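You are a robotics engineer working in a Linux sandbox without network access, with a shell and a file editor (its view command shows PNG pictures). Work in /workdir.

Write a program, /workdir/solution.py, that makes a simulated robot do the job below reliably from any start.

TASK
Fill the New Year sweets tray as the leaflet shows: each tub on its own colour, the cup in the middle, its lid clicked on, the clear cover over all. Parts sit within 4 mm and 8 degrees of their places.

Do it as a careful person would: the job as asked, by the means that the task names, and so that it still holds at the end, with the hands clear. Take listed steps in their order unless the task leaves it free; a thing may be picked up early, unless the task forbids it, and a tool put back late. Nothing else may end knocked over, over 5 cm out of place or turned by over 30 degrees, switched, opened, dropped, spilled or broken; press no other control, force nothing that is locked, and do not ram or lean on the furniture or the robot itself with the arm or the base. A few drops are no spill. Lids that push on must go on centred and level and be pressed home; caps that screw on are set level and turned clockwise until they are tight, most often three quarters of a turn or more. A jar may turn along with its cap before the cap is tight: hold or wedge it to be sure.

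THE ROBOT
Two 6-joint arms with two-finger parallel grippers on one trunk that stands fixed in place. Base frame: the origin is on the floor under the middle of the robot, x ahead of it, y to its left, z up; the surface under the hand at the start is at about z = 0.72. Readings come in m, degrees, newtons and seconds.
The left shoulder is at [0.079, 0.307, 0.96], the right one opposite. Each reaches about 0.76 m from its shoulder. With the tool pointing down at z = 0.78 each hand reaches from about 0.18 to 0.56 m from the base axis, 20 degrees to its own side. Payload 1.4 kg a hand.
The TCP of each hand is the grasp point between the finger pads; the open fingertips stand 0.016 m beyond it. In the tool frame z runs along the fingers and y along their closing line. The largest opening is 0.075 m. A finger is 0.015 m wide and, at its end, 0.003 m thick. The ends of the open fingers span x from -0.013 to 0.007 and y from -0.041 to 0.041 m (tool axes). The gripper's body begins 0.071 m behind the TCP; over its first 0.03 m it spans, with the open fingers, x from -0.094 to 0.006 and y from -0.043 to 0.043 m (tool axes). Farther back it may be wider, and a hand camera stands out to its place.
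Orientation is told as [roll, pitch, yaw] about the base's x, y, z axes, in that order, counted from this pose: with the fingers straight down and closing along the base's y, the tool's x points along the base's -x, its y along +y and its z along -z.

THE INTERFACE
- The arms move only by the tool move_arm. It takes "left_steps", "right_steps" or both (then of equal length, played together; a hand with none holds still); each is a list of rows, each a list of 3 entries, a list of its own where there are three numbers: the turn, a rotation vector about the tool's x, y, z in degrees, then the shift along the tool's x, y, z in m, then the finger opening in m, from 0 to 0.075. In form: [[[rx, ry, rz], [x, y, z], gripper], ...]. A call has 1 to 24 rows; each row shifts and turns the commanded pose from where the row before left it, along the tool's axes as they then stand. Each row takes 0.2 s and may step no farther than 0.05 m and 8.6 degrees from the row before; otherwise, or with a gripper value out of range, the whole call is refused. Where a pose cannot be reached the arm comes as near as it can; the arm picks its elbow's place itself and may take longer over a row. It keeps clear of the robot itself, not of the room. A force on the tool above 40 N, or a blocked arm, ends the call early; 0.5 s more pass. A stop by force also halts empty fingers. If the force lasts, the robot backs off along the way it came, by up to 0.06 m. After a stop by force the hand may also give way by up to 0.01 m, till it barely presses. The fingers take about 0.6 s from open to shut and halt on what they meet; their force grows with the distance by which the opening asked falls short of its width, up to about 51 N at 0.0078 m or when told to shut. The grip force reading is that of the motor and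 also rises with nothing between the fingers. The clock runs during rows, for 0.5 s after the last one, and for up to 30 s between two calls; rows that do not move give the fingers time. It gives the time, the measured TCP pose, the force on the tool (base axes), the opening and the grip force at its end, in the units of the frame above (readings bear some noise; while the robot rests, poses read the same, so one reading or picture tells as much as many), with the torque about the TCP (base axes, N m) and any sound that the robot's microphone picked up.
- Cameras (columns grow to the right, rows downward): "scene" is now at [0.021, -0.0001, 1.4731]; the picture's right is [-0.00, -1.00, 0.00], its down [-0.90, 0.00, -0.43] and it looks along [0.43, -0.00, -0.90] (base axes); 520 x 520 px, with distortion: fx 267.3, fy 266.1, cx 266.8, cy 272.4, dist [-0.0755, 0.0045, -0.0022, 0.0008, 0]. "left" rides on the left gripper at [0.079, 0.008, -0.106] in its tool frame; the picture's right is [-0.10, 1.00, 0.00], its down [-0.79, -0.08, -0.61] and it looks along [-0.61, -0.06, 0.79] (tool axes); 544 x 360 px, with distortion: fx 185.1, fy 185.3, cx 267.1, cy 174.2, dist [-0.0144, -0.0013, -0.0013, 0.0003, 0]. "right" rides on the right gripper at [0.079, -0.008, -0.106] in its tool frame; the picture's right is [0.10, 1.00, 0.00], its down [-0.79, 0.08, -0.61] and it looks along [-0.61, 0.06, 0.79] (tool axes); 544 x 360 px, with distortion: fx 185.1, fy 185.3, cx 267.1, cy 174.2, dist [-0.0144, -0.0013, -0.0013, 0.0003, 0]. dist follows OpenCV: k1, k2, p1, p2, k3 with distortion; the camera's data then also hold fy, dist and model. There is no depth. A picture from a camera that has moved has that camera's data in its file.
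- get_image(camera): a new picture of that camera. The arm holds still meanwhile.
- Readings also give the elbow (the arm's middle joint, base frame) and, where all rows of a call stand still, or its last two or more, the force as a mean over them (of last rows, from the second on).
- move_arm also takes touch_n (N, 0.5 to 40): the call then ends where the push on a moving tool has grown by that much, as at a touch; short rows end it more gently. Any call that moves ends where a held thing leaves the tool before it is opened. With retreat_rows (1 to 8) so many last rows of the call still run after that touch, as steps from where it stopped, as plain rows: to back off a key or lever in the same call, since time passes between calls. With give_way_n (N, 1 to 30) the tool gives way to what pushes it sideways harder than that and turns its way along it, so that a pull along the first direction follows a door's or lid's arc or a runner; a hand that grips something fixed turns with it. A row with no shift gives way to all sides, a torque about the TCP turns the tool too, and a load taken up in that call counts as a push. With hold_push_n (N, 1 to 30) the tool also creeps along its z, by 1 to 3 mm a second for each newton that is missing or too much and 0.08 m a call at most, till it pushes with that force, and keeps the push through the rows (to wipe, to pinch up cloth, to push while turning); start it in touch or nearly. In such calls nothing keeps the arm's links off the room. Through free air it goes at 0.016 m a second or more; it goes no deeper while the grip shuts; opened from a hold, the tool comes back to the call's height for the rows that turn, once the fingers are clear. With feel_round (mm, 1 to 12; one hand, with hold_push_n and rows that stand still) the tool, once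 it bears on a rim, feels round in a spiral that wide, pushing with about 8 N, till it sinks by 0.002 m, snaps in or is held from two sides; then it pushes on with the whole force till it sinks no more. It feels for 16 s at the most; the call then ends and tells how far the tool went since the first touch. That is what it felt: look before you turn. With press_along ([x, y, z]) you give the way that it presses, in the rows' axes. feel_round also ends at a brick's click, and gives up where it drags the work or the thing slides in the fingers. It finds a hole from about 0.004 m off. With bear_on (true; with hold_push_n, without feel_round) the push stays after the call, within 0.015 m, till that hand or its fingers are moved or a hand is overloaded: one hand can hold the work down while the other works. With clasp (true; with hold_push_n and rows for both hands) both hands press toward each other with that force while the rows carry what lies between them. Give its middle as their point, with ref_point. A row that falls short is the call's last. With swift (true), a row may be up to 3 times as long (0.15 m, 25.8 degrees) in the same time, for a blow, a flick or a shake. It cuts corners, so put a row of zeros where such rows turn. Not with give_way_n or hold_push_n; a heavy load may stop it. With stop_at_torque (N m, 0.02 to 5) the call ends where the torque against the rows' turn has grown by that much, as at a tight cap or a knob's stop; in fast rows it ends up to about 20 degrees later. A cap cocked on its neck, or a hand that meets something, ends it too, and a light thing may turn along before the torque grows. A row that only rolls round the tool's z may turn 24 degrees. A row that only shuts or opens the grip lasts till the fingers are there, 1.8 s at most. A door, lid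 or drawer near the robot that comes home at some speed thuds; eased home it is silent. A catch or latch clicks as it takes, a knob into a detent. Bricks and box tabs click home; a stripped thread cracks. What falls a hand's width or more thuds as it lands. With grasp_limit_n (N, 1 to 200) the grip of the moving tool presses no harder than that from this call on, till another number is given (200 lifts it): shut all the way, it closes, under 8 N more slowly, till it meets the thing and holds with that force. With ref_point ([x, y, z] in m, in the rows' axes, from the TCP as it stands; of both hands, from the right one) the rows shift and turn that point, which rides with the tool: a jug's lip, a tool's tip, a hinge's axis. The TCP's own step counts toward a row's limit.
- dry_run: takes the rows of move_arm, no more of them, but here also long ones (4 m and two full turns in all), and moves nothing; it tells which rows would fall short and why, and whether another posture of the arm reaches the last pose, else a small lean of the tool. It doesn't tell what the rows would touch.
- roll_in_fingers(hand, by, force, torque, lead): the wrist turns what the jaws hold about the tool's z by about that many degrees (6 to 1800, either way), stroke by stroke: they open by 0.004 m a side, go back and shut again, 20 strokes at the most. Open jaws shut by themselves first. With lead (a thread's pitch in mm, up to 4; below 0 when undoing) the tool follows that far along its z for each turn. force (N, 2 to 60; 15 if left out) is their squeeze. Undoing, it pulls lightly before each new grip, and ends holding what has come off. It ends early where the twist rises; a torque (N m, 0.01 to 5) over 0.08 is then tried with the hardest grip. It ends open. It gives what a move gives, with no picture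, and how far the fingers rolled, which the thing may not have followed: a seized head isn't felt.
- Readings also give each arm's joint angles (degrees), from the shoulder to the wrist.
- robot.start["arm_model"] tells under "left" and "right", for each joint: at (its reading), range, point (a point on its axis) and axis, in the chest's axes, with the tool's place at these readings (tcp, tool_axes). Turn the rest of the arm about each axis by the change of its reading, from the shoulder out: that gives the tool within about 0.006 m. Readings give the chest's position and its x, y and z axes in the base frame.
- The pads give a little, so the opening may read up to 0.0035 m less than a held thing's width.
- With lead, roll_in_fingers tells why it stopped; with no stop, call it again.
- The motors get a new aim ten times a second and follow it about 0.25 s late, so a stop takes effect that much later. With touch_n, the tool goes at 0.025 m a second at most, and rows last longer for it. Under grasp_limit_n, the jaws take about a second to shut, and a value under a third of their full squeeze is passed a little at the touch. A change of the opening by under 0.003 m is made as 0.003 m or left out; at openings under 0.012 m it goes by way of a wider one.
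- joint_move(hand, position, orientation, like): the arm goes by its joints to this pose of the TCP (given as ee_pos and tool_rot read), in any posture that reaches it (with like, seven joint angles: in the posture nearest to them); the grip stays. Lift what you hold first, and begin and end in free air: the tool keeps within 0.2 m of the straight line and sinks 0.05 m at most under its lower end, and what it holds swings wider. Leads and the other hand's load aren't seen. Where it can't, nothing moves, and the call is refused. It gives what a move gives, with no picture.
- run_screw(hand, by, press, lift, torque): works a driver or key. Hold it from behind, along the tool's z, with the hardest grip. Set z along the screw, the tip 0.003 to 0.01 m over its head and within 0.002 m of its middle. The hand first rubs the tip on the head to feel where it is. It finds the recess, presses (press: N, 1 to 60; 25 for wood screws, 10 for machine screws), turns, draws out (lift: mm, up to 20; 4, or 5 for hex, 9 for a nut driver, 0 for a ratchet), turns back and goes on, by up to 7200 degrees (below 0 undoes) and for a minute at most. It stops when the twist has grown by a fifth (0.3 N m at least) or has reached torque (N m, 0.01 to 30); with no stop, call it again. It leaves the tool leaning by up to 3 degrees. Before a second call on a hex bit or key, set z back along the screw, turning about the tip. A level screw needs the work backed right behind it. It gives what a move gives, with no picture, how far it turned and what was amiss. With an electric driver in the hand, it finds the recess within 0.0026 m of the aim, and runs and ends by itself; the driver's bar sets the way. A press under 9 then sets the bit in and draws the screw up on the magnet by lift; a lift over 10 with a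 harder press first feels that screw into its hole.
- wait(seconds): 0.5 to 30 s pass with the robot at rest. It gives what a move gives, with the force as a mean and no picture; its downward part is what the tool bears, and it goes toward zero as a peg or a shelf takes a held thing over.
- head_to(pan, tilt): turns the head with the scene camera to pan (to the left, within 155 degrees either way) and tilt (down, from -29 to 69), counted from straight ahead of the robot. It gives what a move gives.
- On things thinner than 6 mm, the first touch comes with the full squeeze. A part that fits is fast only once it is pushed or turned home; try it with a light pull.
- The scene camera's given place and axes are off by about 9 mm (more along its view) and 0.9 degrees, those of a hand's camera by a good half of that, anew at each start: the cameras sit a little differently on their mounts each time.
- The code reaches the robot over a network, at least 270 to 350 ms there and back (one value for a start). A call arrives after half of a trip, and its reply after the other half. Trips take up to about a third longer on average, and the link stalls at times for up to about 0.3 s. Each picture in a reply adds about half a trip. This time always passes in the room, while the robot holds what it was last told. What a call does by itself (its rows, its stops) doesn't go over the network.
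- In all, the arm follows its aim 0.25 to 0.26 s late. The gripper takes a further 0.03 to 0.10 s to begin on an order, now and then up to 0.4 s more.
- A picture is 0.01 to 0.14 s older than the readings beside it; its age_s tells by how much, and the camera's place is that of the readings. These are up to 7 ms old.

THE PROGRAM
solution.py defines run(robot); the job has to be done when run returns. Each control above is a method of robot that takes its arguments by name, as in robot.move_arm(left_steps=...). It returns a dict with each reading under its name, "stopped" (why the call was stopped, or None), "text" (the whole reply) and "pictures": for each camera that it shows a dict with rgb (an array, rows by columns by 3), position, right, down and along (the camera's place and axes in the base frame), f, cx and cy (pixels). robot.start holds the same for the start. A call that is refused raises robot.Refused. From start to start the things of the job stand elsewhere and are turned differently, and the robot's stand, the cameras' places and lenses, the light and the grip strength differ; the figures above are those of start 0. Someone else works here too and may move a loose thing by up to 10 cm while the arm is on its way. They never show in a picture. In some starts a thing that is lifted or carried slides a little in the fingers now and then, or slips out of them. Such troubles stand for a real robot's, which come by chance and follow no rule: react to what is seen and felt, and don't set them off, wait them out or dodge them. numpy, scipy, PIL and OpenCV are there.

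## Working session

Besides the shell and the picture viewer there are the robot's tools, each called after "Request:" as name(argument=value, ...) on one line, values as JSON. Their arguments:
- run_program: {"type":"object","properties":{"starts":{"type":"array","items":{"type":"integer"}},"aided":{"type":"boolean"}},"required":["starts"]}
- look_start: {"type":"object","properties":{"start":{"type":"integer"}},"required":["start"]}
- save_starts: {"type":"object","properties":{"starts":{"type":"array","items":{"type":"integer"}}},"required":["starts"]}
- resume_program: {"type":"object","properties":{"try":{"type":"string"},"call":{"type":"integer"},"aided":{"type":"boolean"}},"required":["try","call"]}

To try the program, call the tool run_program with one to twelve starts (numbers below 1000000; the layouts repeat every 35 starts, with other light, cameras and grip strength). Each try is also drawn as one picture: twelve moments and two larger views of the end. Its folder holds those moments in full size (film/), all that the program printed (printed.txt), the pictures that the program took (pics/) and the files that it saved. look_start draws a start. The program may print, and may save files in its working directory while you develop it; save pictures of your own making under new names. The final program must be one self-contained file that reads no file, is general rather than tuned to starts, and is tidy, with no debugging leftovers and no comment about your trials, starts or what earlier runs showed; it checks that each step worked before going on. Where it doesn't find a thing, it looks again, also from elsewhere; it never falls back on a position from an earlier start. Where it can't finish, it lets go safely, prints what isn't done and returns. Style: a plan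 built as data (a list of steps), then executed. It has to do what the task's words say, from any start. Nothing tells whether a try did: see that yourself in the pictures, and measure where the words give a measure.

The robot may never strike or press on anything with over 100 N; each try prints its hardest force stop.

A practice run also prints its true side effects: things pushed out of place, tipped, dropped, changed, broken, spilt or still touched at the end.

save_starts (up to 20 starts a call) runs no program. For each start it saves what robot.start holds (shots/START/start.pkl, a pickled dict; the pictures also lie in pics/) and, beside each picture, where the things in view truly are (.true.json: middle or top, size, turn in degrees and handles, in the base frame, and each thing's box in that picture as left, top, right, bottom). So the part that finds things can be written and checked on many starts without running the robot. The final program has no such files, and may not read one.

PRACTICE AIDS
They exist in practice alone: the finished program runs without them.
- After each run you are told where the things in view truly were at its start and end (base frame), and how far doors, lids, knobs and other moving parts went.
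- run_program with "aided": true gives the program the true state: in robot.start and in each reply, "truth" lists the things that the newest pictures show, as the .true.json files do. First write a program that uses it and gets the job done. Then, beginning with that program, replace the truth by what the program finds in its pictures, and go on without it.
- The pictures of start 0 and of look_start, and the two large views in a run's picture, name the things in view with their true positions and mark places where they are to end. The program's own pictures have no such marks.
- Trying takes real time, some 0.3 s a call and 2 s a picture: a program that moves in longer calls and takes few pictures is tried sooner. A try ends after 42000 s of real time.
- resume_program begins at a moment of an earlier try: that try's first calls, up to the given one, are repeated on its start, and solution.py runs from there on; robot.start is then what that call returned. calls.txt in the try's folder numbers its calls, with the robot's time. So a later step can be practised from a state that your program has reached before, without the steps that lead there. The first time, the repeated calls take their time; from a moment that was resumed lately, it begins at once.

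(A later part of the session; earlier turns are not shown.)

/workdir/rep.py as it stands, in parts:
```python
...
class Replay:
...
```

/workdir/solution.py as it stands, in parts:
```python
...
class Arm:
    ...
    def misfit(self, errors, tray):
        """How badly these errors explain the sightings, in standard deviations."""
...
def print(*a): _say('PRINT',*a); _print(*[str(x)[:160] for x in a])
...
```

```bash
cd /workdir; cat src/g_job.py
```

```text
# ---------------------------------------------------------------- the job

LOOKOUTS = lattice([0.3, 0.48], [-0.1, 0.1, -0.3, 0.3])


class Job:
    """The steps of the plan, and the skills of which they are made."""

    def __init__(self, robot):
        self.robot = robot
        self.arms = {hand: Arm(robot, hand) for hand in SIDE}
        self.table = Table()
        self.head_error = shift()
        self.is_calibrated = False
        self.held = None  # the move under way, from the grip to the release
        self.bungled = []  # tool poses of looks and picks that have led nowhere
        self.doubts = defaultdict(float)  # for each thing and cell, how often a closer look has not shown it there
        robot.head_to(pan=0, tilt=62)

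    def is_done(self, action, name):
        has_clicked = any(arm.has_heard_snap for arm in self.arms.values())
        return {"calibrate": self.is_calibrated, "place": name in self.table.seated,
                "click": has_clicked and name in self.table.seated}[action]

    # getting about

    def travel(self, arm, pose):
        """Up if need be, across and down to the pose, with the other arm out of the way."""
        for other in self.arms.values():
            if other is not arm and pose is not arm.home:
                self.park(other)
        points = hand_points(max(arm.opening, 0))
        if self.held and self.held.hand == arm.hand:
            points = np.vstack([points, carried(inverse(self.held.grip), SHAPES[self.held.name].corners)])
        ways = routes(self.table, arm.hand, arm.pose, pose, points)
        way = next(filter(arm.can_follow, ways[:10]), ways[0])
        arm.settle(way[0], 0.004)
        if not arm.follow(way[1:]) and not is_near(arm.pose, way[-1], 0.04, 20):
            raise Trouble(f"the {arm.hand} hand is stuck on its way")
        arm.settle(way[-1], 0.004)
        if arm.settle(pose, 0.002) > 0.02:
            raise Trouble(f"the {arm.hand} hand does not get where it should")

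    def park(self, arm):
        if not is_near(arm.pose, arm.home, 0.05, 15):
            self.travel(arm, arm.home)

    # looking from the head

    def overview(self):
        view = View(self.robot.get_image(camera="scene")["pictures"]["scene"])
        view.pose, view.blockers = view.pose @ self.head_error, [PLATFORM]
        return view

    def survey(self):
        """With the arms parked, check where everything is."""
        for arm in self.arms.values():
            self.park(arm)
        table, view = self.table, self.overview()
        self.track_tray(view)
        missed = [name for name in list(THINGS)[1:] if self.is_calibrated and not self.track(view, name)]
        for name in set(missed) - table.seated:
            table.forget(name)
        for name in sorted(missed, key=lambda name: name in table.seated):
            handicaps = table.footprints(name) + 0.15 * (self.doubts[name] + (name in table.seated))
            pose = discover(view, name, table.blockers(name, "tray"), handicaps)
            if pose is not None:
                table.forget(name)
                table.put(name, pose)
        table.map_clutter(view)

    def track_tray(self, view):
        table = self.table
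        if "tray" in table.poses:
            tray, blockers = table.filled_tray(), table.blockers("tray", *table.seated)
            pose = search(view, tray, table.poses["tray"], 0.012, 0.002, blockers=blockers)
            if scores(view, tray, pose[None], blockers)[0] > 0.35:
                return
        pose, places = discover(view, "tray"), list(LOOKOUTS)
        while pose is None and places:
            pose = discover(self.look_for("tray", places.pop()), "tray")
        if pose is None:
            raise Trouble("the tray is nowhere to be seen")
        table.put("tray", pose)
        table.read_spots(view)
        table.poses.update({name: table.seat(name) for name in THINGS if name in table.seated})

    def track(self, view, name):
        """Follow a known thing in the head's view. Returns whether it is still there."""
        table, shape = self.table, SHAPES[name]
        if name not in table.poses:
            return False
        if name in table.seated:
            is_covered = "cover" in table.seated - {name}
            return is_covered or has_own_colour(view, name, table.poses[name], table.blockers(name))
        blockers = table.blockers(name, "tray")
        pose = search(view, shape, table.poses[name], 0.01, 0.002, blockers=blockers)
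        if merit(view, name, pose, blockers) < shape.least_merit:
            return False
        if table.is_on_mat(pose):
            table.put(name, pose)
        return True

    # looking from a hand

    def look_for(self, name, place):
        top = np.array([*place, TABLE + max(SHAPES[name].height, 0.04)])
        arm, tool = lookout(self.table, self.arms.values(), top, self.bungled)
        self.bungled.append(tool)
        self.travel(arm, tool)
        return arm.look()

    def seek(self, name):
        """Look with the hands for a thing that does not stand plainly on the mat, first where it was last."""
        known = [self.table.last[each][:2, 3] for each in (name, "tray") if each in self.table.last]
        if not any(self.inspect(self.look_for(name, place), name) for place in [*known, *LOOKOUTS]):
            self.doubts.pop(name, None)
            raise Trouble(f"the {name} is nowhere to be seen")

    def inspect(self, view, name):
        """Find a thing in this view, where it was last or else anywhere. Returns whether it has been found."""
        table = self.table
        at_tray = name in table.last and table.is_at_tray(table.last[name]) and view.shows(
            carried(table.poses["tray"], TRAY.face)).mean() > 0.3
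        if at_tray:
            self.measure_tray(view)
        is_found = name in table.last and self.measure(view, name, table.last[name])
        if not is_found:
            table.forget(name)
            handicaps = 2 * np.maximum(norm((CELLS - view.tool[:3, 3])[..., :2], axis=-1) - 0.1, 0)
            pose = discover(view, name, table.blockers_of(name), handicaps, heights=(0, 0.02, 0.04))
            is_found = pose is not None and self.measure(view, name, pose, doubt=0.12)
        if is_found and at_tray:
            table.note_if_seated(name)
        return is_found

    def measure(self, view, name, guess, doubt=0.0):
        """Refine the pose of a thing that is about at this guess. Returns whether the view shows it there.

        A doubtful guess needs so much more agreement.
        """
        table, shape = self.table, SHAPES[name]
        on_mat, blockers = table.is_on_mat(guess), table.blockers_of(name)
        pose = search(view, shape, upright(guess, TABLE) if on_mat else guess, 0.012, 0.002,
                      [0] if shape.is_round else (-8, 0, 8), [0] if on_mat else (0, 0.004, 0.008, 0.012), blockers)
        pose, agreement = fit(view, shape, pose, UPRIGHT if on_mat else ANYHOW, blockers)
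        is_there = agreement > shape.least_agreement + doubt and has_own_colour(view, name, pose, blockers, shade=4)
        if is_there:
            table.put(name, pose)
        return is_there

    def measure_tray(self, view, blockers=()):
        table = self.table
        tray, blockers = table.filled_tray(), [*blockers, *table.blockers("tray", *table.seated)]
        for reach, step, yaws in ((0.012, 0.002, (-3, 0, 3)), (0.036, 0.003, span(-9, 9, 3))):
            pose = search(view, tray, upright(table.poses["tray"], TABLE), reach, step, yaws, blockers=blockers)
            pose, agreement = fit(view, tray, pose, (0.005, 0.005, 0.002, 0.5, 0.5, 3), blockers)
            if agreement > 0.45:
                return table.put("tray", pose)
        raise Trouble("the tray is not where it was")

    def measure_grip(self, view):
        """See how the thing sits between the pads: it may have slid or swung, but that is less likely."""
        move, shape = self.held, SHAPES[self.held.name]
        squeeze = min(self.arms[move.hand].opening / shape.width, 1) if shape is TUB else 1
        squeezed = Assembly([(shape, np.diag([squeeze, 1, 1, 1]))])
        y, z, swing = lattice(span(-0.012, 0.012, 0.001), span(-0.009, 0.005, 0.001), span(-8, 8, 4)).T
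        poses = view.tool @ inverse(move.grip) @ shift(0, y, z + shape.hold) @ turn("x", swing) @ shift(z=-shape.hold)
        oddness = np.minimum(norm([y / 0.0025, z / 0.001, swing / 2], axis=0), 4)
        pose = poses[np.argmax(scores(view, squeezed, poses, slack=0.3) - 0.05 * oddness)]
        pose, agreement = fit(view, squeezed, pose, HELD, reaches=(2, 2))
        if agreement < 0.35:
            raise Trouble(f"the {move.name} does not sit well in the fingers")
        move.grip = inverse(pose) @ view.tool
        return pose

    # handling

    def aim(self, name):
        """Hover over the thing to be moved and look, until the look confirms the plan. Returns the move, if any."""
        table, arms = self.table, self.arms.values()
        try:
            move = next_move(table, arms, name, self.bungled)
        except Trouble:  # the head's sighting may have been too rough
            self.seek(name)
            move = next_move(table, arms, name, self.bungled)
        for _ in range(5):
            arm, planned = self.arms[move.hand], move
            self.bungled.append(move.pick)
            self.travel(arm, shift(z=HOVER) @ move.pick)
            view = arm.look()
            if not self.inspect(view, move.name):
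                self.doubts[move.name] += norm(CELLS - move.start[:3, 3], axis=-1) < 0.03
                raise Trouble(f"the {move.name} is not where it was seen")
            self.bungled.pop()
            if name in table.seated:
                return None
            for other in sorted(table.poses.keys() - table.seated - {"tray", move.name}):
                pose = table.poses[other]
                if is_near(pose, move.pick, 0.16, 360) and view.shows(carried(pose, SHAPES[other].face)).all():
                    self.measure(view, other, pose)
            move = next_move(table, arms, name, self.bungled)
            if (move.name, move.hand) == (planned.name, planned.hand) and is_near(move.pick, planned.pick, 0.015, 25):
                return move
        raise Trouble(f"the {name} is seen in a new place at each look")

    def pick_up(self, move):
        arm, shape = self.arms[move.hand], SHAPES[move.name]
        arm.settle(shift(z=HOVER) @ move.pick)
        if arm.sink(move.pick) > 0.004:
            raise Trouble(f"the fingers do not get down beside the {move.name}")
        arm.grip(0, shape.force)
        if not arm.holds(shape):
            raise Trouble(f"the grip has missed the {move.name}")
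        self.table.forget(move.name)
        self.table.rejected.discard(move.name)
        grip = move.grip @ inverse(move.pick) @ arm.pose
        self.held = replace(move, grip=shift(move.grip[0, 3] - grip[0, 3]) @ grip)  # the pads have centred it

    def bring_aside(self):
        move, arm = self.held, self.arms[self.held.hand]
        if move.kind == "drag aside":
            arm.follow([move.end @ move.grip], stride=0.012)
        else:
            arm.rise(0.025)
            self.travel(arm, shift(z=0.03) @ move.end @ move.grip)
        self.put_down()

    def put_down(self):
        """Lower the held thing until it stands, and let it go."""
        arm, grip = self.arms[self.held.hand], self.held.grip
        pose = upright(arm.pose @ inverse(grip), TABLE)
        arm.sink(shift(z=-0.002) @ pose @ grip, push=0.01)
        self.release(pose, FULL_OPENING)

    def bring_to_seat(self):
        """Carry the held thing over its seat, line it up by eye, lower it and let it go."""
        table, move = self.table, self.held
        arm, shape = self.arms[move.hand], SHAPES[move.name]
        highest = max(table.poses[name][2, 3] + SHAPES[name].height for name in ["tray", *table.seated])
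        height = max(0.03, highest + 0.012 - table.seat(move.name)[2, 3])
        arm.rise(0.025)
        self.travel(arm, shift(z=height) @ table.seat(move.name) @ move.end @ move.grip)
        view = arm.look()
        self.measure_tray(view, solids_of([(shape, self.measure_grip(view))]))
        target = table.seat(move.name) @ move.end @ move.grip
        arm.settle(shift(z=height) @ target, 0.002, passes=2)
        if arm.sink(target) > 0.015:
            raise Trouble(f"the {move.name} does not go down into its place")
        self.release(table.seat(move.name), loose_opening(shape))

    def release(self, pose, opening):
        move, self.held = self.held, None
        arm = self.arms[move.hand]
        self.table.put(move.name, pose)
        arm.grip(opening)
        arm.rise(HOVER)
        arm.grip(FULL_OPENING)

    def let_go(self):
        """After trouble: put down what is still held, open the hands and lift them clear."""
        if self.held:
            move, arm = self.held, self.arms[self.held.hand]
            arm.wait()
            if not arm.holds(SHAPES[move.name]):
                self.table.last[move.name], self.held = upright(arm.pose @ inverse(move.grip), TABLE), None
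            elif move.kind in ("drag aside", "way out"):
                self.put_down()
            else:
                self.held = way_out(self.table, move, arm.pose)
                self.bring_aside()
        for arm in self.arms.values():
            if arm.opening > 0.01:
                arm.grip(arm.opening + 0.01)
            if arm.pose[2, 3] < TABLE + 0.1:
                arm.rise(HOVER)
            arm.grip(FULL_OPENING)

    # the steps

    def calibrate(self, name):
        """Find the errors of both arms and all cameras from views of the empty tray."""
        table, arms, rough = self.table, list(self.arms.values()), self.table.poses[name]
        for arm in arms:
            arm.sightings = []
        for arm in arms:
            views = []
            for tool in calibration_poses(table, arm.hand):
                self.travel(arm, tool)
                views.append(view := arm.look())
                reach, step = (0.024, 0.004) if arm.sightings else (0.06, 0.006)
                pose = search(view, TRAY, table.poses[name], reach, step, (-5, 0, 5), (-2 * step, 0, 2 * step))
                pose, _ = fit(view, TRAY, pose, (0.01, 0.01, 0.01, 3, 3, 5), reaches=(8, 6, 4))
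                pose, agreement = fit(view, TRAY, pose, (0.01, 0.01, 0.01, 3, 3, 5), reaches=(3, 2, 2))
                if agreement > 0.6:
                    arm.sightings.append((joint_angles(arm.hand, view.reading)[0], inverse(view.pose) @ pose))
                    table.poses[name], _ = solve_errors(arms, upright(rough, TABLE))
            if len(arm.sightings) < 4:
                raise Trouble(f"the {arm.hand} camera does not show the tray clearly")
            arm.find_fingers(views)
            table.poses[name], worst = solve_errors(arms, upright(rough, TABLE))
            if worst > 8:
                raise Trouble("the tray has moved during the calibration")
            self.park(arm)
        view = self.overview()
        seen = search(view, TRAY, table.poses[name], 0.048, 0.004, (-2, 2))
        seen, agreement = fit(view, TRAY, seen, (0.01, 0.01, 0.012, 0.7, 0.7, 1.5))
        if agreement < 0.5:
            raise Trouble("the head does not show the tray clearly")
        self.head_error = self.head_error @ inverse(view.pose) @ table.poses[name] @ inverse(seen) @ view.pose
        self.is_calibrated = True

    def place(self, name):
        """Make the next move that brings the thing to its seat, and look whether it is there."""
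        table = self.table
        if name not in table.poses or not table.is_on_mat(table.poses[name]):
            self.seek(name)
        move = None if name in table.seated else self.aim(name)
        if move is None:
            return
        self.bungled.append(move.pick)
        self.pick_up(move)
        if move.kind == "seat":
            self.bring_to_seat()
        else:
            self.bring_aside()
        if not self.inspect(self.arms[move.hand].look(), move.name):
            raise Trouble(f"the {move.name} is not where it was set down")
        if move.kind == "seat" and name not in table.seated:
            raise Trouble(f"the {name} does not sit right")
        self.bungled.pop()

    def click(self, name):
        """Press the lid home with the shut fingertips."""
        arm, tool = press_pose(self.table, list(self.arms.values()))
        arm.grip(0)
        self.travel(arm, shift(z=0.03) @ tool)
        arm.sink(shift(z=0.002) @ tool)
        with suppress(Trouble):  # a stop by force only ends the press
            for _ in range(12):
                if not arm.has_heard_snap:
                    arm.follow([shift(z=arm.pose[2, 3] - tool[2, 3] - 0.006) @ tool])
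        arm.settle(shift(z=HOVER) @ tool, passes=6)
        arm.grip(FULL_OPENING)
        if not arm.has_heard_snap:
            self.table.seated.remove(name)
            self.table.rejected.add(name)
            raise Trouble("the lid has not clicked on")


PLAN = [("calibrate", "tray"),
        *[("place", tub) for tub in TUBS],
        ("place", "cup"),
        ("place", "lid"),
        ("click", "lid"),
        ("place", "cover")]
PATIENCE = 12


def run(robot):
    job, attempts, step = Job(robot), Counter(), PLAN[0]
    while step and attempts[step] < PATIENCE + 2:
        try:
            job.let_go()
            job.survey()
            step = next((step for step in PLAN if not job.is_done(*step)), None)
            if step and attempts[step] >= PATIENCE:
                break
            if step:
                getattr(job, step[0])(step[1])
        except (Trouble, robot.Refused, LookupError, ValueError) as trouble:
            print(f"{' '.join(step)}: {trouble}")
        attempts[step] += 1
    for step in PLAN:
        if not job.is_done(*step):
            print("not done:", *step)
```

```bash
cd /workdir; cat devtail.py; cat rep.py; cat dev.py; ls runs/027_start1008 runs/027_start1008/pics | head -80
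```

```text
# ================================================================ DEV TAIL
import pickle as _pk, time as _tm, traceback as _tb, sys as _sys
_NAMES={'pumpkin seed tub':'green tub','coconut ribbon tub':'pink tub','candied kumquat tub':'orange tub','lotus seed tub':'white tub','candied tamarind tub':'brown tub','candied ginger tub':'yellow tub','melon seed cup':'cup','gold cup lid':'lid','clear tray cover':'cover','lacquer sweets tray':'tray'}
_LOG=[]; _TXT=[]; _TRUE={}; _J=[]
def _say(*a): _TXT.append(f'[{len(_LOG)}] '+' '.join(str(x) for x in a))
def _mm(v): return np.round(np.array(v)*1e3,1).tolist()
def _p6(d): return np.round(d*[1e3,1e3,1e3,1,1,1],1).tolist()
class _Rec:
    def __init__(s,r): s._r=r; s.start=r.start; s.Refused=r.Refused
    def __getattr__(s,n):
        def f(**k):
            r=getattr(s._r,n)(**k); _LOG.append((n,k,dict(r)))
            for t in r.get('truth') or []:
                if t['name'] in _NAMES and n=='get_image': _TRUE[_NAMES[t['name']]]=t
            x={a:b for a,b in r.items() if 'out of reach' in a or 'short' in a or a=='heard' or (a=='stopped' and b)}
            if x: _say('   !!',str(x)[:300])
            return r
        return f
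def _vs(name,pose):
    t=_TRUE.get(name)
    if not t: return f'at {_mm(pose[:3,3])} yaw {yaw_of(pose):.0f} tilt {tilt_of(pose):.1f}'
    c=carried(pose,np.array([[0,0,SHAPES[name].height/2]]))[0]
    y=wrapped(yaw_of(pose)-t['yaw']-90*(name=='tray')) if name in TUBS+['tray'] else 0
    return f"err {_mm(c-t['centre'])} yaw {y:.1f} tilt {tilt_of(pose):.1f}/{t.get('tilt')} true {t['centre']} {t['yaw']}"
def _wrap(owner,name,after):
    get=(lambda:globals()[name]) if owner is None else (lambda:getattr(owner,name)); f=get()
    def g(*a,**k):
        r=f(*a,**k); after(r,*a,**k); return r
    if owner is None: globals()[name]=g
    else: setattr(owner,name,g)
_AG=[0]; _SC=[0]
_wrap(None,'scores',lambda r,*a,**k:len(r)==2 and _SC.__setitem__(0,r.round(2).tolist()))
_wrap(None,'fit',lambda r,*a,**k:_AG.__setitem__(0,round(r[1],2)))
def _desc(m): return f"{m.name} {m.kind} {m.hand} lean {np.degrees(np.arctan2(-m.grip[2,0],-m.grip[2,2])):.0f} cant {np.degrees(np.arcsin(m.pick[2,1])):.0f} tilt {tilt_of(m.end):.0f} cost {m.cost:.1f} pick {_mm(m.pick[:3,3])} q {joint_angles(m.hand,m.pick)[0].round().tolist()}"
_wrap(None,'next_move',lambda r,*a:_say('plan',_desc(r)))
_wrap(None,'discover',lambda r,v,n,*a,**k:_say(' discover',n,None if r is None else _vs(n,r)))
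_wrap(None,'solve_errors',lambda r,arms,t:_say(' cal ag',_AG[0],'worst',round(r[1],1),_vs('tray',r[0])))
_wrap(Job,'calibrate',lambda r,j,n:[_say('errors',a.hand,a.errors[:6].round(2).tolist(),_p6(a.errors[6:])) for a in j.arms.values()]+[_say('head',_p6(difference(j.head_error,shift())),j.table.directions)])
_wrap(Job,'measure',lambda r,j,v,n,g,**k:n in j.table.last and _say(' measure',n,r,_AG[0],_vs(n,j.table.last[n]),'off '+str(_p6(difference(inverse(j.table.seat(n))@j.table.last[n],shift()))) if (n!='lid' or 'cup' in j.table.poses) and is_near(j.table.seat(n),j.table.last[n],0.03,360) else ''))
_wrap(Job,'measure_tray',lambda r,j,*a:_say(' tray',_AG[0],_vs('tray',j.table.poses['tray'])))
def _mg(f):
    def g(j,v):
        g0=j.held.grip; r=f(j,v); _say(' grip',_AG[0],_vs(j.held.name,r),'slid',_p6(difference(g0@inverse(j.held.grip),shift()))); return r
    return g
Job.measure_grip=_mg(Job.measure_grip)
def _st(f):
    def g(a,pose,tolerance=0.003,passes=4):
        n=len(_LOG); r=f(a,pose,tolerance,passes)
        if tolerance<0.0015 or r>0.008: _say('   settle',tolerance,len(_LOG)-n,_p6(difference(a.pose,pose)))
        return r
    return g
Arm.settle=_st(Arm.settle)
_wrap(Arm,'sink',lambda r,a,p,**k:_say('   sink',_p6(difference(a.pose,p)),a.reply[a.hand+'_contact_force']))
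_wrap(Arm,'grip',lambda r,a,o,*f:o==0 and _say('   shut',a.opening,a.reply[a.hand+'_grip_force']))
_wrap(Job,'survey',lambda r,j:(_J.append(j),_say('== survey t',_LOG[-1][2].get('t'),'cpu',round(_tm.process_time()),'seated',len(j.table.seated),'missing',[n for n in THINGS if n not in j.table.poses])))
_wrap(Job,'look_for',lambda r,j,n,p:_say(' look_for',n,_mm(p)))
_print=print
def print(*a): _say('PRINT',*a); _print(*[str(x)[:160] for x in a])
_run=run
def run(robot):
    try: _run(_Rec(robot))
    except Exception: _say(_tb.format_exc()); _print(_tb.format_exc()[-700:])
    finally:
        if type(robot).__name__=='Replay': _print('\n'.join(_TXT[-robot.replay:]))
        else:
            open('log.txt','w').write('\n'.join(_TXT)+'\n'); _pk.dump((dict(robot.start),_LOG),open('log.pkl','wb'))
"""replay a run with its own solution.py; collects the state at each hand-camera measurement"""
import pickle,sys,runpy,copy,io,contextlib
import numpy as np
class Stop(BaseException): pass
class Refused(Exception): pass
class Replay:
    Refused=Refused; replay=1
    def __init__(s,run,n): s.start,s.log=pickle.load(open(f'/workdir/runs/{run}/log.pkl','rb')); s.i=0; s.n=min(n,len(s.log))
    def __getattr__(s,name):
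        def f(**k):
            if s.i>=s.n: raise Stop
            n,kk,r=s.log[s.i]; s.i+=1; assert n==name,(s.i,n,name); return r
        return f
def states(run,n=10**9):
    G={}; exec(compile(open(f'/workdir/runs/{run}/solution.py').read(),'sol','exec'),G); R=Replay(run,n); out=[]
    for m in ('measure','measure_tray','measure_grip'):
        def w(f,m):
            def g(j,v,*a,**k):
                e=dict(i=R.i,kind=m,arg=a[0] if m=='measure' else None,pic=v.picture,pose=v.pose,tool=v.tool,blockers=v.blockers,poses=dict(j.table.poses),seated=set(j.table.seated),dirs=j.table.directions,held=j.held and (j.held.name,j.held.grip),truth=R.log[R.i-1][2].get('truth'))
                out.append(e)
                try: return f(j,v,*a,**k)
                finally: e['after']=dict(j.table.poses); e['grip']=j.held and j.held.grip; e['ag']=G['_AG'][0]
            return g
        setattr(G['Job'],m,w(getattr(G['Job'],m),m))
    with contextlib.redirect_stdout(io.StringIO()):
        try: G['run'](R)
        except Stop: pass
    return out,G
if __name__=='__main__':
    for run in sys.argv[1:]: pickle.dump(states(run)[0],open(f'/workdir/runs/{run}/states.pkl','wb'))
import glob, json, pickle
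for f in sorted(glob.glob('/workdir/src/*.py')): exec(compile(open(f).read(),f,'exec'))
from PIL import Image
NAMES={'pumpkin seed tub':'green tub','coconut ribbon tub':'pink tub','candied kumquat tub':'orange tub','lotus seed tub':'white tub','candied tamarind tub':'brown tub','candied ginger tub':'yellow tub','melon seed cup':'cup','gold cup lid':'lid','clear tray cover':'cover','lacquer sweets tray':'tray'}
def shape_of(n): return {'cup':CUP,'lid':LID,'cover':COVER,'tray':TRAY}.get(n,TUB)
def true_poses(things):
    return {NAMES[t['name']]:standing(t['centre'][0],t['centre'][1],t['centre'][2]-shape_of(NAMES[t['name']]).height/2,t['yaw']+(90 if 'lacq' in t['name'] else 0)) for t in things if t['name'] in NAMES}
def overlay(view,items,k=3,blockers=(),crop=None):
    im=cv2.resize(view.picture['rgb'],None,fx=k,fy=k,interpolation=cv2.INTER_CUBIC); al=[]
    for shape,pose in items:
        for e in shape.edges(carried(inverse(pose),view.eye[None])[0]):
            P=carried(pose,e.points); s=view.shows(P,blockers)
            for u,ok in zip(view.pixels(P),s):
                if np.abs(u).max()<2000: cv2.circle(im,tuple(int(a) for a in np.round((u+.5)*k-.5)),1,(0,255,255) if ok else (255,0,255),-1); al.append(u)
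    if crop:
        c=(np.clip(np.min(al,0),0,None)+np.clip(np.max(al,0),None,im.shape[1::-1]))/2*k; im=np.array(Image.fromarray(im).crop((int(c[0])-crop,int(c[1])-crop,int(c[0])+crop,int(c[1])+crop)))
    return im
def sheet(ims,cols,out='/workdir/v/a.png'):
    h=max(i.shape[0] for i in ims);w=max(i.shape[1] for i in ims); W=np.zeros((h*((len(ims)+cols-1)//cols),w*cols,3),np.uint8)
    for k,i in enumerate(ims): W[k//cols*h:k//cols*h+i.shape[0],k%cols*w:k%cols*w+i.shape[1]]=i
    Image.fromarray(W).save(out)
np.set_printoptions(suppress=True,linewidth=200)
runs/027_start1008:
calls.txt
film
film.png
log.pkl
log.txt
pics
printed.txt
solution.py

runs/027_start1008/pics:
000_left.json
000_left.png
000_right.json
000_right.png
000_scene.json
000_scene.png
001_left.json
001_left.png
002_right.json
002_right.png
009_scene.json
009_scene.png
015_left.json
015_left.png
019_left.json
019_left.png
024_left.json
024_left.png
029_left.json
029_left.png
034_left.json
034_left.png
039_left.json
039_left.png
049_right.json
049_right.png
054_right.json
054_right.png
059_right.json
059_right.png
062_right.json
062_right.png
070_right.json
070_right.png
075_right.json
075_right.png
082_scene.json
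082_scene.png
088_left.json
088_left.png
093_left.json
093_left.png
098_left.json
098_left.png
102_left.json
102_left.png
106_left.json
106_left.png
109_left.json
109_left.png
119_right.json
119_right.png
124_right.json
124_right.png
127_right.json
127_right.png
130_right.json
130_right.png
135_right.json
135_right.png
139_right.json
139_right.png
145_scene.json
145_scene.png
```

```bash
cd /workdir; cat src/c_kinematics.py; grep -n "def calibration_poses" -A32 src/f_planner.py; cat runs/027_start1008/log.txt | head -70
```

```text
# ---------------------------------------------------------------- the robot's build

SIDE = {"left": 1, "right": -1}
DOWN = turn("y", 180)
UPPER_ARM, FOREARM, ELBOW_OFFSET, WRIST_LINK = 0.264, 0.2523, 13.77, 0.074
WRIST_TO_TCP = shift(0.045, 0, 0.166)
PLATFORM = planes_around(lattice([-0.2, 0.152], [-0.44, 0.44], [0.78, 0.845]))
PLATFORM_FRONT, PLATFORM_TOP, SHOULDER_RADIUS = 0.168, 0.858, 0.065  # as near as the robot lets its arms come
FULL_OPENING = 0.075
HOVER = 0.04  # the height from which a hand looks at a thing before it comes down


def shoulder(hand):
    return np.array([0.06, 0.3 * SIDE[hand], 0.96])


def body_gaps(points):
    """For each set of points, its least distance from the robot's platform and shoulders."""
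    return np.minimum(np.maximum(points[..., 0] - PLATFORM_FRONT, points[..., 2] - PLATFORM_TOP),
                      norm((np.abs(points) - shoulder("left"))[..., :2], axis=-1) - SHOULDER_RADIUS).min(-1)


def tool_pose(hand, joints):
    """Forward kinematics; joints are swing, shoulder, elbow, wrist pitch, wrist cant and roll."""
    swing, lift, bend, pitch, cant, roll = np.moveaxis(joints, -1, 0)
    return (shift(*shoulder(hand)) @ turn("z", swing) @ shift(0.02) @ turn("y", lift) @ shift(z=UPPER_ARM)
            @ turn("y", bend - ELBOW_OFFSET) @ shift(z=FOREARM) @ turn("y", pitch + ELBOW_OFFSET)
            @ shift(z=WRIST_LINK) @ turn("x", cant) @ turn("z", roll) @ WRIST_TO_TCP)


def joint_angles(hand, pose):
    """Inverse kinematics, and the distance that upper arm and forearm have to span."""
    wrist = (pose @ inverse(WRIST_TO_TCP))[..., :3, 3] - shoulder(hand)
    swing = np.degrees(np.arctan2(wrist[..., 1], wrist[..., 0]))
    local = turn("z", -swing) @ pose
    pitch = np.arctan2(local[..., 0, 2], local[..., 2, 2]) % (2 * np.pi)
    out = np.hypot(wrist[..., 0], wrist[..., 1]) - 0.02 - WRIST_LINK * np.sin(pitch)
    up = wrist[..., 2] - WRIST_LINK * np.cos(pitch)
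    stretch = np.hypot(out, up)
    bend = np.arccos(np.clip((stretch ** 2 - UPPER_ARM ** 2 - FOREARM ** 2) / (2 * UPPER_ARM * FOREARM), -1, 1))
    lift = np.arctan2(out, up) - np.arctan2(FOREARM * np.sin(bend), UPPER_ARM + FOREARM * np.cos(bend))
    local = turn("y", -np.degrees(pitch)) @ local
    cant = np.arctan2(-local[..., 1, 2], local[..., 2, 2])
    roll = np.arctan2(-local[..., 0, 1], local[..., 0, 0])
    joints = np.degrees(np.stack([np.radians(swing), lift, bend, pitch - lift - bend, cant, roll], -1))
    return joints + [0, 0, ELBOW_OFFSET, -ELBOW_OFFSET, 0, 0], stretch


def strain(hand, poses):
    """The cost of coming near the arm's limits; infinite beyond them."""
    joints, stretch = joint_angles(hand, poses)
    loads = [(stretch, 0.485, 0.511), (-stretch, -0.22, -0.16), (np.abs(joints[..., 3]), 72, 85),
             (np.abs(joints[..., 4]), 40, 70), (np.abs(joints[..., 5]), 98, 112),
             (-SIDE[hand] * poses[..., 1, 3], 0.12, 0.22)]
    excess = np.array([np.maximum(value - easy, 0) / (limit - easy) for value, easy, limit in loads])
    return np.where(excess.max(0) > 1, np.inf, 4 * (excess ** 2).sum(0))


# A finger's cross-sections (z, back x, thickness), and its outline as the hand camera sees it.
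FINGER_FRONT = 0.007
FINGER_SECTIONS = 0.001 * np.array([(18, -7.5, 3), (8, -15, 4.5), (0, -22, 6), (-8, -27, 8), (-15, -31, 10),
                                    (-30, -40, 17), (-50, -48, 25)])
FINGER_OUTLINE = 0.001 * np.array([(6.5, 25, -50), (6.5, 16.8, -30), (6.5, 9.9, -15), (6.5, 6, 0), (6.5, 3.1, 18),
                                   (4.5, 1.1, 19), (-7.5, 1.1, 18), (-23.3, 1.1, -2), (-35.9, 1.1, -25)])
PALM = lattice(np.linspace(-0.094, 0.006, 5), np.linspace(-0.043, 0.043, 4), [-0.071, -0.11, -0.16])
FINGER_ROOTS = lattice([-0.094, -0.047], np.linspace(-0.065, 0.065, 4), [-0.05, -0.11])
WRIST_MOTOR = lattice([-0.09, 0.04], [-0.03, 0.03], [-0.03, 0.03])
CAMERA = np.array([(x, y, z) for y in (-0.028, 0, 0.028)
                   for x, z in ((0.096, -0.093), (0.11, -0.111), (0.062, -0.118), (0.076, -0.137))])


@cache
def gripper(millimetres):
    """The hand at this opening, in the tool frame."""
    half = np.array([0, millimetres / 2000, 0])
    finger = half + [(x, y, z) for z, back, thickness in FINGER_SECTIONS
                     for x in np.linspace(back, FINGER_FRONT, 4) for y in (0, thickness)]
    lines = []
    for mirror in ([1, 1, 1], [1, -1, 1]):
        chain = (half + FINGER_OUTLINE) * mirror
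        sides = np.array([[0, 1, 0]] * 4 + [[0, 0, 1]] + [[0, -1, 0]] * 3) * mirror
        lines += [straight("dark", a, b, 2 if side[2] else 5, outward=side)
                  for a, b, side in zip(chain, chain[1:], sides)]
    return Shape([joined(lines)], [finger, finger * [1, -1, 1], PALM])


def hand_points(opening):
    return np.vstack([gripper(round(1000 * opening)).corners, FINGER_ROOTS, CAMERA])


def arm_points(hand, tools, points):
    """These points of the tool frame and the corners of the wrist's motor, at each of the tool poses."""
    cant, roll = np.moveaxis(joint_angles(hand, tools)[0][..., 4:], -1, 0)
    wrists = tools @ inverse(WRIST_TO_TCP) @ turn("z", -roll) @ turn("x", -cant)
    return np.concatenate([carried(tools, points), carried(wrists, WRIST_MOTOR)], -2)


def fingers_at(lean, depth):
    """The tool leaning about its closing line, which lies along x, with its lowest point at z = 0.

    The part of the pads within that depth of the lowest point is centred on the z axis.
    """
    tool = turn("z", 90) @ turn("y", -lean) @ DOWN
    heights, backs, _ = FINGER_SECTIONS[::-1].T
    pad = lattice(span(-0.04, FINGER_FRONT, 0.001), [0], span(-0.02, heights[-1], 0.001))
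    pad = carried(tool, pad[pad[:, 0] >= np.interp(pad[:, 2], heights, backs)])
    lowest = pad[:, 2].min()
    return shift(0, -pad[pad[:, 2] < lowest + depth, 1].mean(), -lowest) @ tool
246:def calibration_poses(table, hand, count=6):
247-    """Reachable tool poses that look at the tray, as unlike each other as may be."""
248-    tools, costs = viewpoints(table, hand, table.poses["tray"][:3, 3], [0.125, 0.18])
249-    tools = tools[costs <= np.sort(costs)[4 * count] + 1]
250-    joints = joint_angles(hand, tools)[0] * [3, 2, 1, 2, 2, 1]
251-    chosen = [norm(joints - joints.mean(0), axis=1).argmin()]
252-    while len(chosen) < count:
253-        chosen.append(norm(joints[:, None] - joints[chosen], axis=2).min(1).argmax())
254-    return tools[[chosen[0], *sorted(chosen[1:], key=lambda index: joints[index, 5])]]
[8]  discover tray err [8.3, 10.2, 1.5] yaw 0.1 tilt 0.5/0 true [0.51, 0.03, 0.729] -90.0
[8] == survey t None cpu 1 seated 0 missing ['green tub', 'pink tub', 'orange tub', 'white tub', 'brown tub', 'yellow tub', 'cup', 'lid', 'cover']
[13]  cal ag 0.92 worst 1.2 err [4.9, 3.7, 0.5] yaw 1.1 tilt 0.0/0 true [0.51, 0.03, 0.729] -90.0
[16]  cal ag 0.96 worst 1.6 err [-1.9, 6.1, 0.5] yaw 0.4 tilt 0.0/0 true [0.51, 0.03, 0.729] -90.0
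[20]  cal ag 0.91 worst 2.4 err [-4.4, 7.0, 0.5] yaw 0.6 tilt 0.0/0 true [0.51, 0.03, 0.729] -90.0
[24]  cal ag 0.95 worst 1.8 err [-3.3, 6.9, 0.5] yaw 0.5 tilt 0.0/0 true [0.51, 0.03, 0.729] -90.0
[28]  cal ag 0.95 worst 1.9 err [-4.0, 7.7, 0.5] yaw 0.5 tilt 0.0/0 true [0.51, 0.03, 0.729] -90.0
[32]  cal ag 0.88 worst 2.1 err [-3.8, 7.7, 0.5] yaw 0.3 tilt 0.0/0 true [0.51, 0.03, 0.729] -90.0
[32]  cal ag 1.0 worst 2.4 err [-4.1, 8.0, 0.5] yaw 0.3 tilt 0.0/0 true [0.51, 0.03, 0.729] -90.0
[40]  cal ag 0.95 worst 2.5 err [-4.3, 7.3, 0.5] yaw 0.2 tilt 0.0/0 true [0.51, 0.03, 0.729] -90.0
[44]  cal ag 0.92 worst 3.1 err [4.0, 21.7, 0.5] yaw 2.1 tilt 0.0/0 true [0.51, 0.03, 0.729] -90.0
[48]  cal ag 0.95 worst 3.2 err [3.0, 19.3, 0.5] yaw 2.1 tilt 0.0/0 true [0.51, 0.03, 0.729] -90.0
[51]  cal ag 0.97 worst 7.1 err [3.1, 19.8, 0.5] yaw 2.0 tilt 0.0/0 true [0.51, 0.03, 0.729] -90.0
[57]  cal ag 0.87 worst 7.6 err [3.7, 20.5, 0.5] yaw 2.3 tilt 0.0/0 true [0.51, 0.03, 0.729] -90.0
[61]  cal ag 0.99 worst 8.5 err [3.6, 19.8, 0.5] yaw 2.4 tilt 0.0/0 true [0.51, 0.03, 0.729] -90.0
[61]  cal ag 0.99 worst 8.7 err [3.5, 19.1, 0.5] yaw 2.6 tilt 0.0/0 true [0.51, 0.03, 0.729] -90.0
[61] PRINT calibrate tray: the tray has moved during the calibration
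[67] == survey t None cpu 8 seated 0 missing ['green tub', 'pink tub', 'orange tub', 'white tub', 'brown tub', 'yellow tub', 'cup', 'lid', 'cover']
[72]  cal ag 0.94 worst 1.9 err [-1.1, 9.6, 0.5] yaw 2.5 tilt 0.0/0 true [0.51, 0.03, 0.729] -90.0
[76]  cal ag 0.98 worst 1.8 err [-1.2, 9.4, 0.5] yaw 2.1 tilt 0.0/0 true [0.51, 0.03, 0.729] -90.0
[80]  cal ag 0.99 worst 2.0 err [0.6, 11.7, 0.5] yaw 1.1 tilt 0.0/0 true [0.51, 0.03, 0.729] -90.0
[84]  cal ag 0.96 worst 2.8 err [0.8, 12.3, 0.5] yaw 1.2 tilt 0.0/0 true [0.51, 0.03, 0.729] -90.0
[87]  cal ag 0.95 worst 2.9 err [0.5, 13.2, 0.5] yaw 1.1 tilt 0.0/0 true [0.51, 0.03, 0.729] -90.0
[90]  cal ag 0.9 worst 3.0 err [0.6, 13.0, 0.5] yaw 1.1 tilt 0.0/0 true [0.51, 0.03, 0.729] -90.0
[90]  cal ag 1.0 worst 3.1 err [0.5, 13.1, 0.5] yaw 1.1 tilt 0.0/0 true [0.51, 0.03, 0.729] -90.0
[98]  cal ag 0.89 worst 3.1 err [0.2, 12.3, 0.5] yaw 1.0 tilt 0.0/0 true [0.51, 0.03, 0.729] -90.0
[102]  cal ag 0.94 worst 3.2 err [2.2, 15.6, 0.5] yaw 1.5 tilt 0.0/0 true [0.51, 0.03, 0.729] -90.0
[105]  cal ag 0.92 worst 5.8 err [-1.5, 9.3, 0.5] yaw 0.6 tilt 0.0/0 true [0.51, 0.03, 0.729] -90.0
[108]  cal ag 0.86 worst 7.6 err [2.4, 15.9, 0.5] yaw 1.5 tilt 0.0/0 true [0.51, 0.03, 0.729] -90.0
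[112]  cal ag 0.88 worst 8.4 err [2.9, 16.7, 0.5] yaw 1.7 tilt 0.0/0 true [0.51, 0.03, 0.729] -90.0
[116]  cal ag 0.98 worst 10.1 err [3.9, 18.2, 0.5] yaw 2.1 tilt 0.0/0 true [0.51, 0.03, 0.729] -90.0
[116]  cal ag 0.97 worst 10.1 err [3.9, 18.1, 0.5] yaw 2.1 tilt 0.0/0 true [0.51, 0.03, 0.729] -90.0
[116] PRINT calibrate tray: the tray has moved during the calibration
[121] == survey t None cpu 15 seated 0 missing ['green tub', 'pink tub', 'orange tub', 'white tub', 'brown tub', 'yellow tub', 'cup', 'lid', 'cover']
[121] PRINT not done: calibrate tray
```

```bash
cd /workdir; cat > t60.py <<'E'
import sys,io,contextlib,pickle,numpy as np
from rep import Replay,Stop
np.set_printoptions(suppress=True,linewidth=200,precision=1)
def cal_state(run,n):
    G={}; exec(compile(open(f'/workdir/runs/{run}/solution.py').read(),'sol','exec'),G); R=Replay(run,n); out=[]
    f=G['solve_errors']
    def g(arms,tray):
        r=f(arms,tray); out.append(dict(i=R.i,arms=[dict(hand=a.hand,sight=list(a.sightings),tips=a.fingertips,told=a.told_mount,err=a.errors.copy(),mis=a.misfit(a.errors,r[0])) for a in arms],tray=tray,res=r,truth=dict(G['_TRUE']))); return r
    G['solve_errors']=g
    with contextlib.redirect_stdout(io.StringIO()):
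        try: G['run'](R)
        except Stop: pass
    return out,G,R
if __name__=='__main__':
    out,G,R=cal_state('027_start1008',200)
    pickle.dump(out,open('v/cal1008.pkl','wb'))
    for k in (13,27):
        e=out[k]
        for a in e['arms']:
            print(a['hand'],a['err'][:6],a['err'][6:]*[1e3,1e3,1e3,1,1,1])
            for (q,s),m in zip(a['sight'],a['mis'][:-3].reshape(-1,6)): print('  ',q,m)
            print('  tips',a['mis'][-3:])
    for n,k,r in R.log[:62]:
        if n=='move_arm': print([h for h in ('left_steps','right_steps') if h in k],np.array(r['right_joint angles']),np.array(r['right_ee_pos'])*1000)
        else: print(n,k if n=='get_image' else '')
E
OMP_NUM_THREADS=1 timeout 300 python t60.py
```

```text
left [ 1.7 -0.7  0.9  1.  -1.4  1.8] [ 7.8 -2.6 -9.1 -0.7 -0.2  0.2]
   [-31.1  48.6  67.5  49.5  -4.1 -15.6] [-1.1 -0.9  1.1  0.5 -0.8 -0.7]
   [-17.7  27.3 101.1  29.8  14.8 -98.5] [-0.1 -0.  -1.  -1.3 -0.1 -0.5]
   [-35.6  22.7 105.9  22.   -9.  -19.5] [ 0.7 -0.7 -0.3 -0.7 -0.3  0.2]
   [-24.7  49.5  52.7  66.4  12.9  47.5] [ 0.   2.7  0.5 -1.3  0.7 -0.2]
   [-34.   28.9  92.8  37.5   0.   84.7] [ 0.7 -0.2  0.3 -2.2 -0.8 -0.5]
   [-11.4  37.7  84.3  45.1  35.   98. ] [-0.3 -0.3 -1.2 -0.1  1.3 -0.1]
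  tips [-2.2  0.3  0.1]
right [ 2.2 -0.3  0.5 -4.5 -1.3 -2.1] [-6.6  1.6  8.   0.4  0.3  0.2]
   [37.9 52.  49.  63.9  1.9  7.8] [-0.3  1.  -0.1  1.7 -0.7  1. ]
   [ 34.5  31.1  90.7  37.3  -5.8 -65. ] [ 1.6  3.3 -4.7  2.1 -0.6  0.4]
   [ 51.3  61.   37.5  78.4  24.3 -54.3] [ 0.3 -0.1  2.7  1.3 -1.  -0. ]
   [ 31.3  59.6  34.2  79.   -8.1 -39.7] [-2.8 -8.7  6.   3.1 -1.9 -2.6]
   [53.6 57.3 49.6 68.8 35.8 44.6] [ 2.1  3.7 -0.9  0.1  1.   2.1]
   [32.9 34.4 82.8 46.9  3.  96.4] [-0.8  0.2 -5.4  1.5 -0.2  1. ]
  tips [-4.  -1.  -1.3]
left [ 1.8 -0.4  0.5  1.1 -1.2  2.1] [ 7.2 -2.2 -9.5 -0.6 -0.2  0.4]
   [-31.9  47.1  70.3  46.8  -2.3 -16.6] [-0.8 -1.2  0.5 -0.2  0.3 -0.7]
   [ -29.5   25.5   97.8   35.9   -2.7 -103.9] [ 0.3 -0.8 -1.   0.5 -1.3 -0.3]
   [-43.4  55.1  46.7  70.8 -17.9  16.9] [ 0.2  0.9  1.  -0.3 -1.  -0.3]
   [-25.1  48.   56.4  65.3  12.6  48. ] [-0.4  2.   0.1 -2.1  0.8  0.3]
   [-34.   27.3  95.8  36.4   0.1  84.6] [ 0.6 -0.7 -0.5 -1.6 -0.4 -0.4]
   [-11.2  35.3  88.   43.6  34.9  99. ] [ 0.   0.1 -0.8 -0.4  0.5  0.5]
  tips [-3.3  0.1 -0.2]
right [ 2.3 -0.6  1.  -4.7 -1.  -1.6] [-6.8  2.1  8.   0.5  0.4  0.3]
   [ 47.7  44.1  68.   49.1  16.5 -12. ] [ 1.4  2.3 -1.3  1.  -1.4  1. ]
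   [ 39.9  46.3  77.3  40.2   4.2 -78.8] [ 1.7  1.5 -1.   1.1 -0.5  0.3]
   [ 31.7  67.2  32.6  71.8  -9.1 -39.7] [ -3.2 -10.1   8.1   0.7  -1.9  -3.3]
   [ 27.   35.6  85.6  36.9 -14.8 -26.1] [-0.9  1.4 -4.   1.4 -0.1  0.3]
   [53.1 60.2 43.9 70.6 34.7 44.2] [ 2.6  3.5  1.  -0.   0.2  1.5]
   [33.2 37.  80.  47.5  3.2 97.1] [-1.5  1.1 -4.5  1.6  0.4  1. ]
  tips [-4.  -1.1 -0.7]
get_image {'camera': 'left'}
get_image {'camera': 'right'}
head_to 
dry_run 
['left_steps'] [13.6 10.4  0.  99.3 71.4 89.8 13.8] [ 321.  -225.3  954. ]
dry_run 
['right_steps'] [-55.7  -4.6   0.  120.5  64.3  90.2  -5.6] [ 169.2 -468.8  930.1]
get_image {'camera': 'scene'}
dry_run 
['left_steps'] [-55.7  -4.5   0.  120.5  64.4  90.3  -5.6] [ 169.2 -468.6  930. ]
['left_steps'] [-55.7  -4.5   0.  120.5  64.4  90.3  -5.6] [ 169.1 -468.6  930. ]
['left_steps'] [-55.7  -4.5   0.  120.5  64.4  90.3  -5.6] [ 169.2 -468.6  930. ]
get_image {'camera': 'left'}
dry_run 
['left_steps'] [-55.7  -4.5   0.  120.5  64.4  90.3  -5.6] [ 169.2 -468.6  930. ]
get_image {'camera': 'left'}
dry_run 
['left_steps'] [-55.7  -4.5   0.  120.5  64.4  90.3  -5.6] [ 169.2 -468.6  930. ]
['left_steps'] [-55.7  -4.5   0.  120.5  64.4  90.3  -5.6] [ 169.2 -468.6  930. ]
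get_image {'camera': 'left'}
dry_run 
['left_steps'] [-55.7  -4.5   0.  120.5  64.4  90.3  -5.6] [ 169.2 -468.6  930. ]
['left_steps'] [-55.7  -4.5   0.  120.5  64.4  90.3  -5.6] [ 169.2 -468.6  930. ]
get_image {'camera': 'left'}
dry_run 
['left_steps'] [-55.7  -4.5   0.  120.5  64.4  90.3  -5.6] [ 169.2 -468.6  930. ]
['left_steps'] [-55.7  -4.5   0.  120.5  64.4  90.3  -5.6] [ 169.2 -468.6  930. ]
get_image {'camera': 'left'}
dry_run 
['left_steps'] [-55.7  -4.5   0.  120.5  64.4  90.3  -5.6] [ 169.2 -468.6  930. ]
['left_steps'] [-55.7  -4.5   0.  120.5  64.4  90.3  -5.6] [ 169.2 -468.6  930. ]
get_image {'camera': 'left'}
dry_run 
['left_steps'] [-55.7  -4.5   0.  120.5  64.4  90.3  -5.6] [ 169.2 -468.6  930. ]
['left_steps'] [-55.7  -4.5   0.  120.5  64.4  90.3  -5.6] [ 169.2 -468.6  930. ]
dry_run 
['right_steps'] [33.7 42.6  0.  64.2 60.  93.2 12.5] [445.4 -42.5 896.5]
['right_steps'] [37.9 51.8  0.  49.2 64.1 92.5  7.8] [454.5   5.6 891.4]
['right_steps'] [38.  51.8  0.  49.3 63.8 91.9  7.9] [453.3   8.  891.5]
get_image {'camera': 'right'}
dry_run 
['right_steps'] [ 34.5  31.5   0.   90.7  37.3  84.3 -65.1] [456.8 -55.6 871.2]
['right_steps'] [ 34.4  31.    0.   90.8  37.2  84.2 -65.1] [457.  -56.  874.4]
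get_image {'camera': 'right'}
dry_run 
['right_steps'] [ 51.2  58.4   0.   41.4  76.1 114.4 -54.9] [443.5  15.9 903.6]
['right_steps'] [ 51.2  60.7   0.   37.9  78.2 114.4 -54.4] [444.2  16.7 899.9]
get_image {'camera': 'right'}
dry_run 
['right_steps'] [ 31.3  59.4   0.   34.7  78.8  82.  -39.7] [483.  -48.3 891.9]
get_image {'camera': 'right'}
dry_run 
['right_steps'] [ 53.3  56.2   0.   50.4  68.5 125.4  44.7] [403.6  42.  865.2]
['right_steps'] [ 53.5  57.6   0.   48.5  69.1 125.8  44.9] [405.2  44.7 862.1]
['right_steps'] [ 53.7  57.2   0.   50.3  68.1 125.8  44.7] [402.5  44.  858.1]
['right_steps'] [ 53.7  57.1   0.   49.8  68.8 125.8  44.8] [402.1  43.1 860.6]
get_image {'camera': 'right'}
dry_run 
['right_steps'] [33.2 34.6  0.  82.3 47.2 92.8 95.8] [447.1  -3.7 888. ]
['right_steps'] [33.  34.5  0.  82.6 47.1 93.  96.5] [448.5  -6.2 887.5]
get_image {'camera': 'right'}
dry_run 
```

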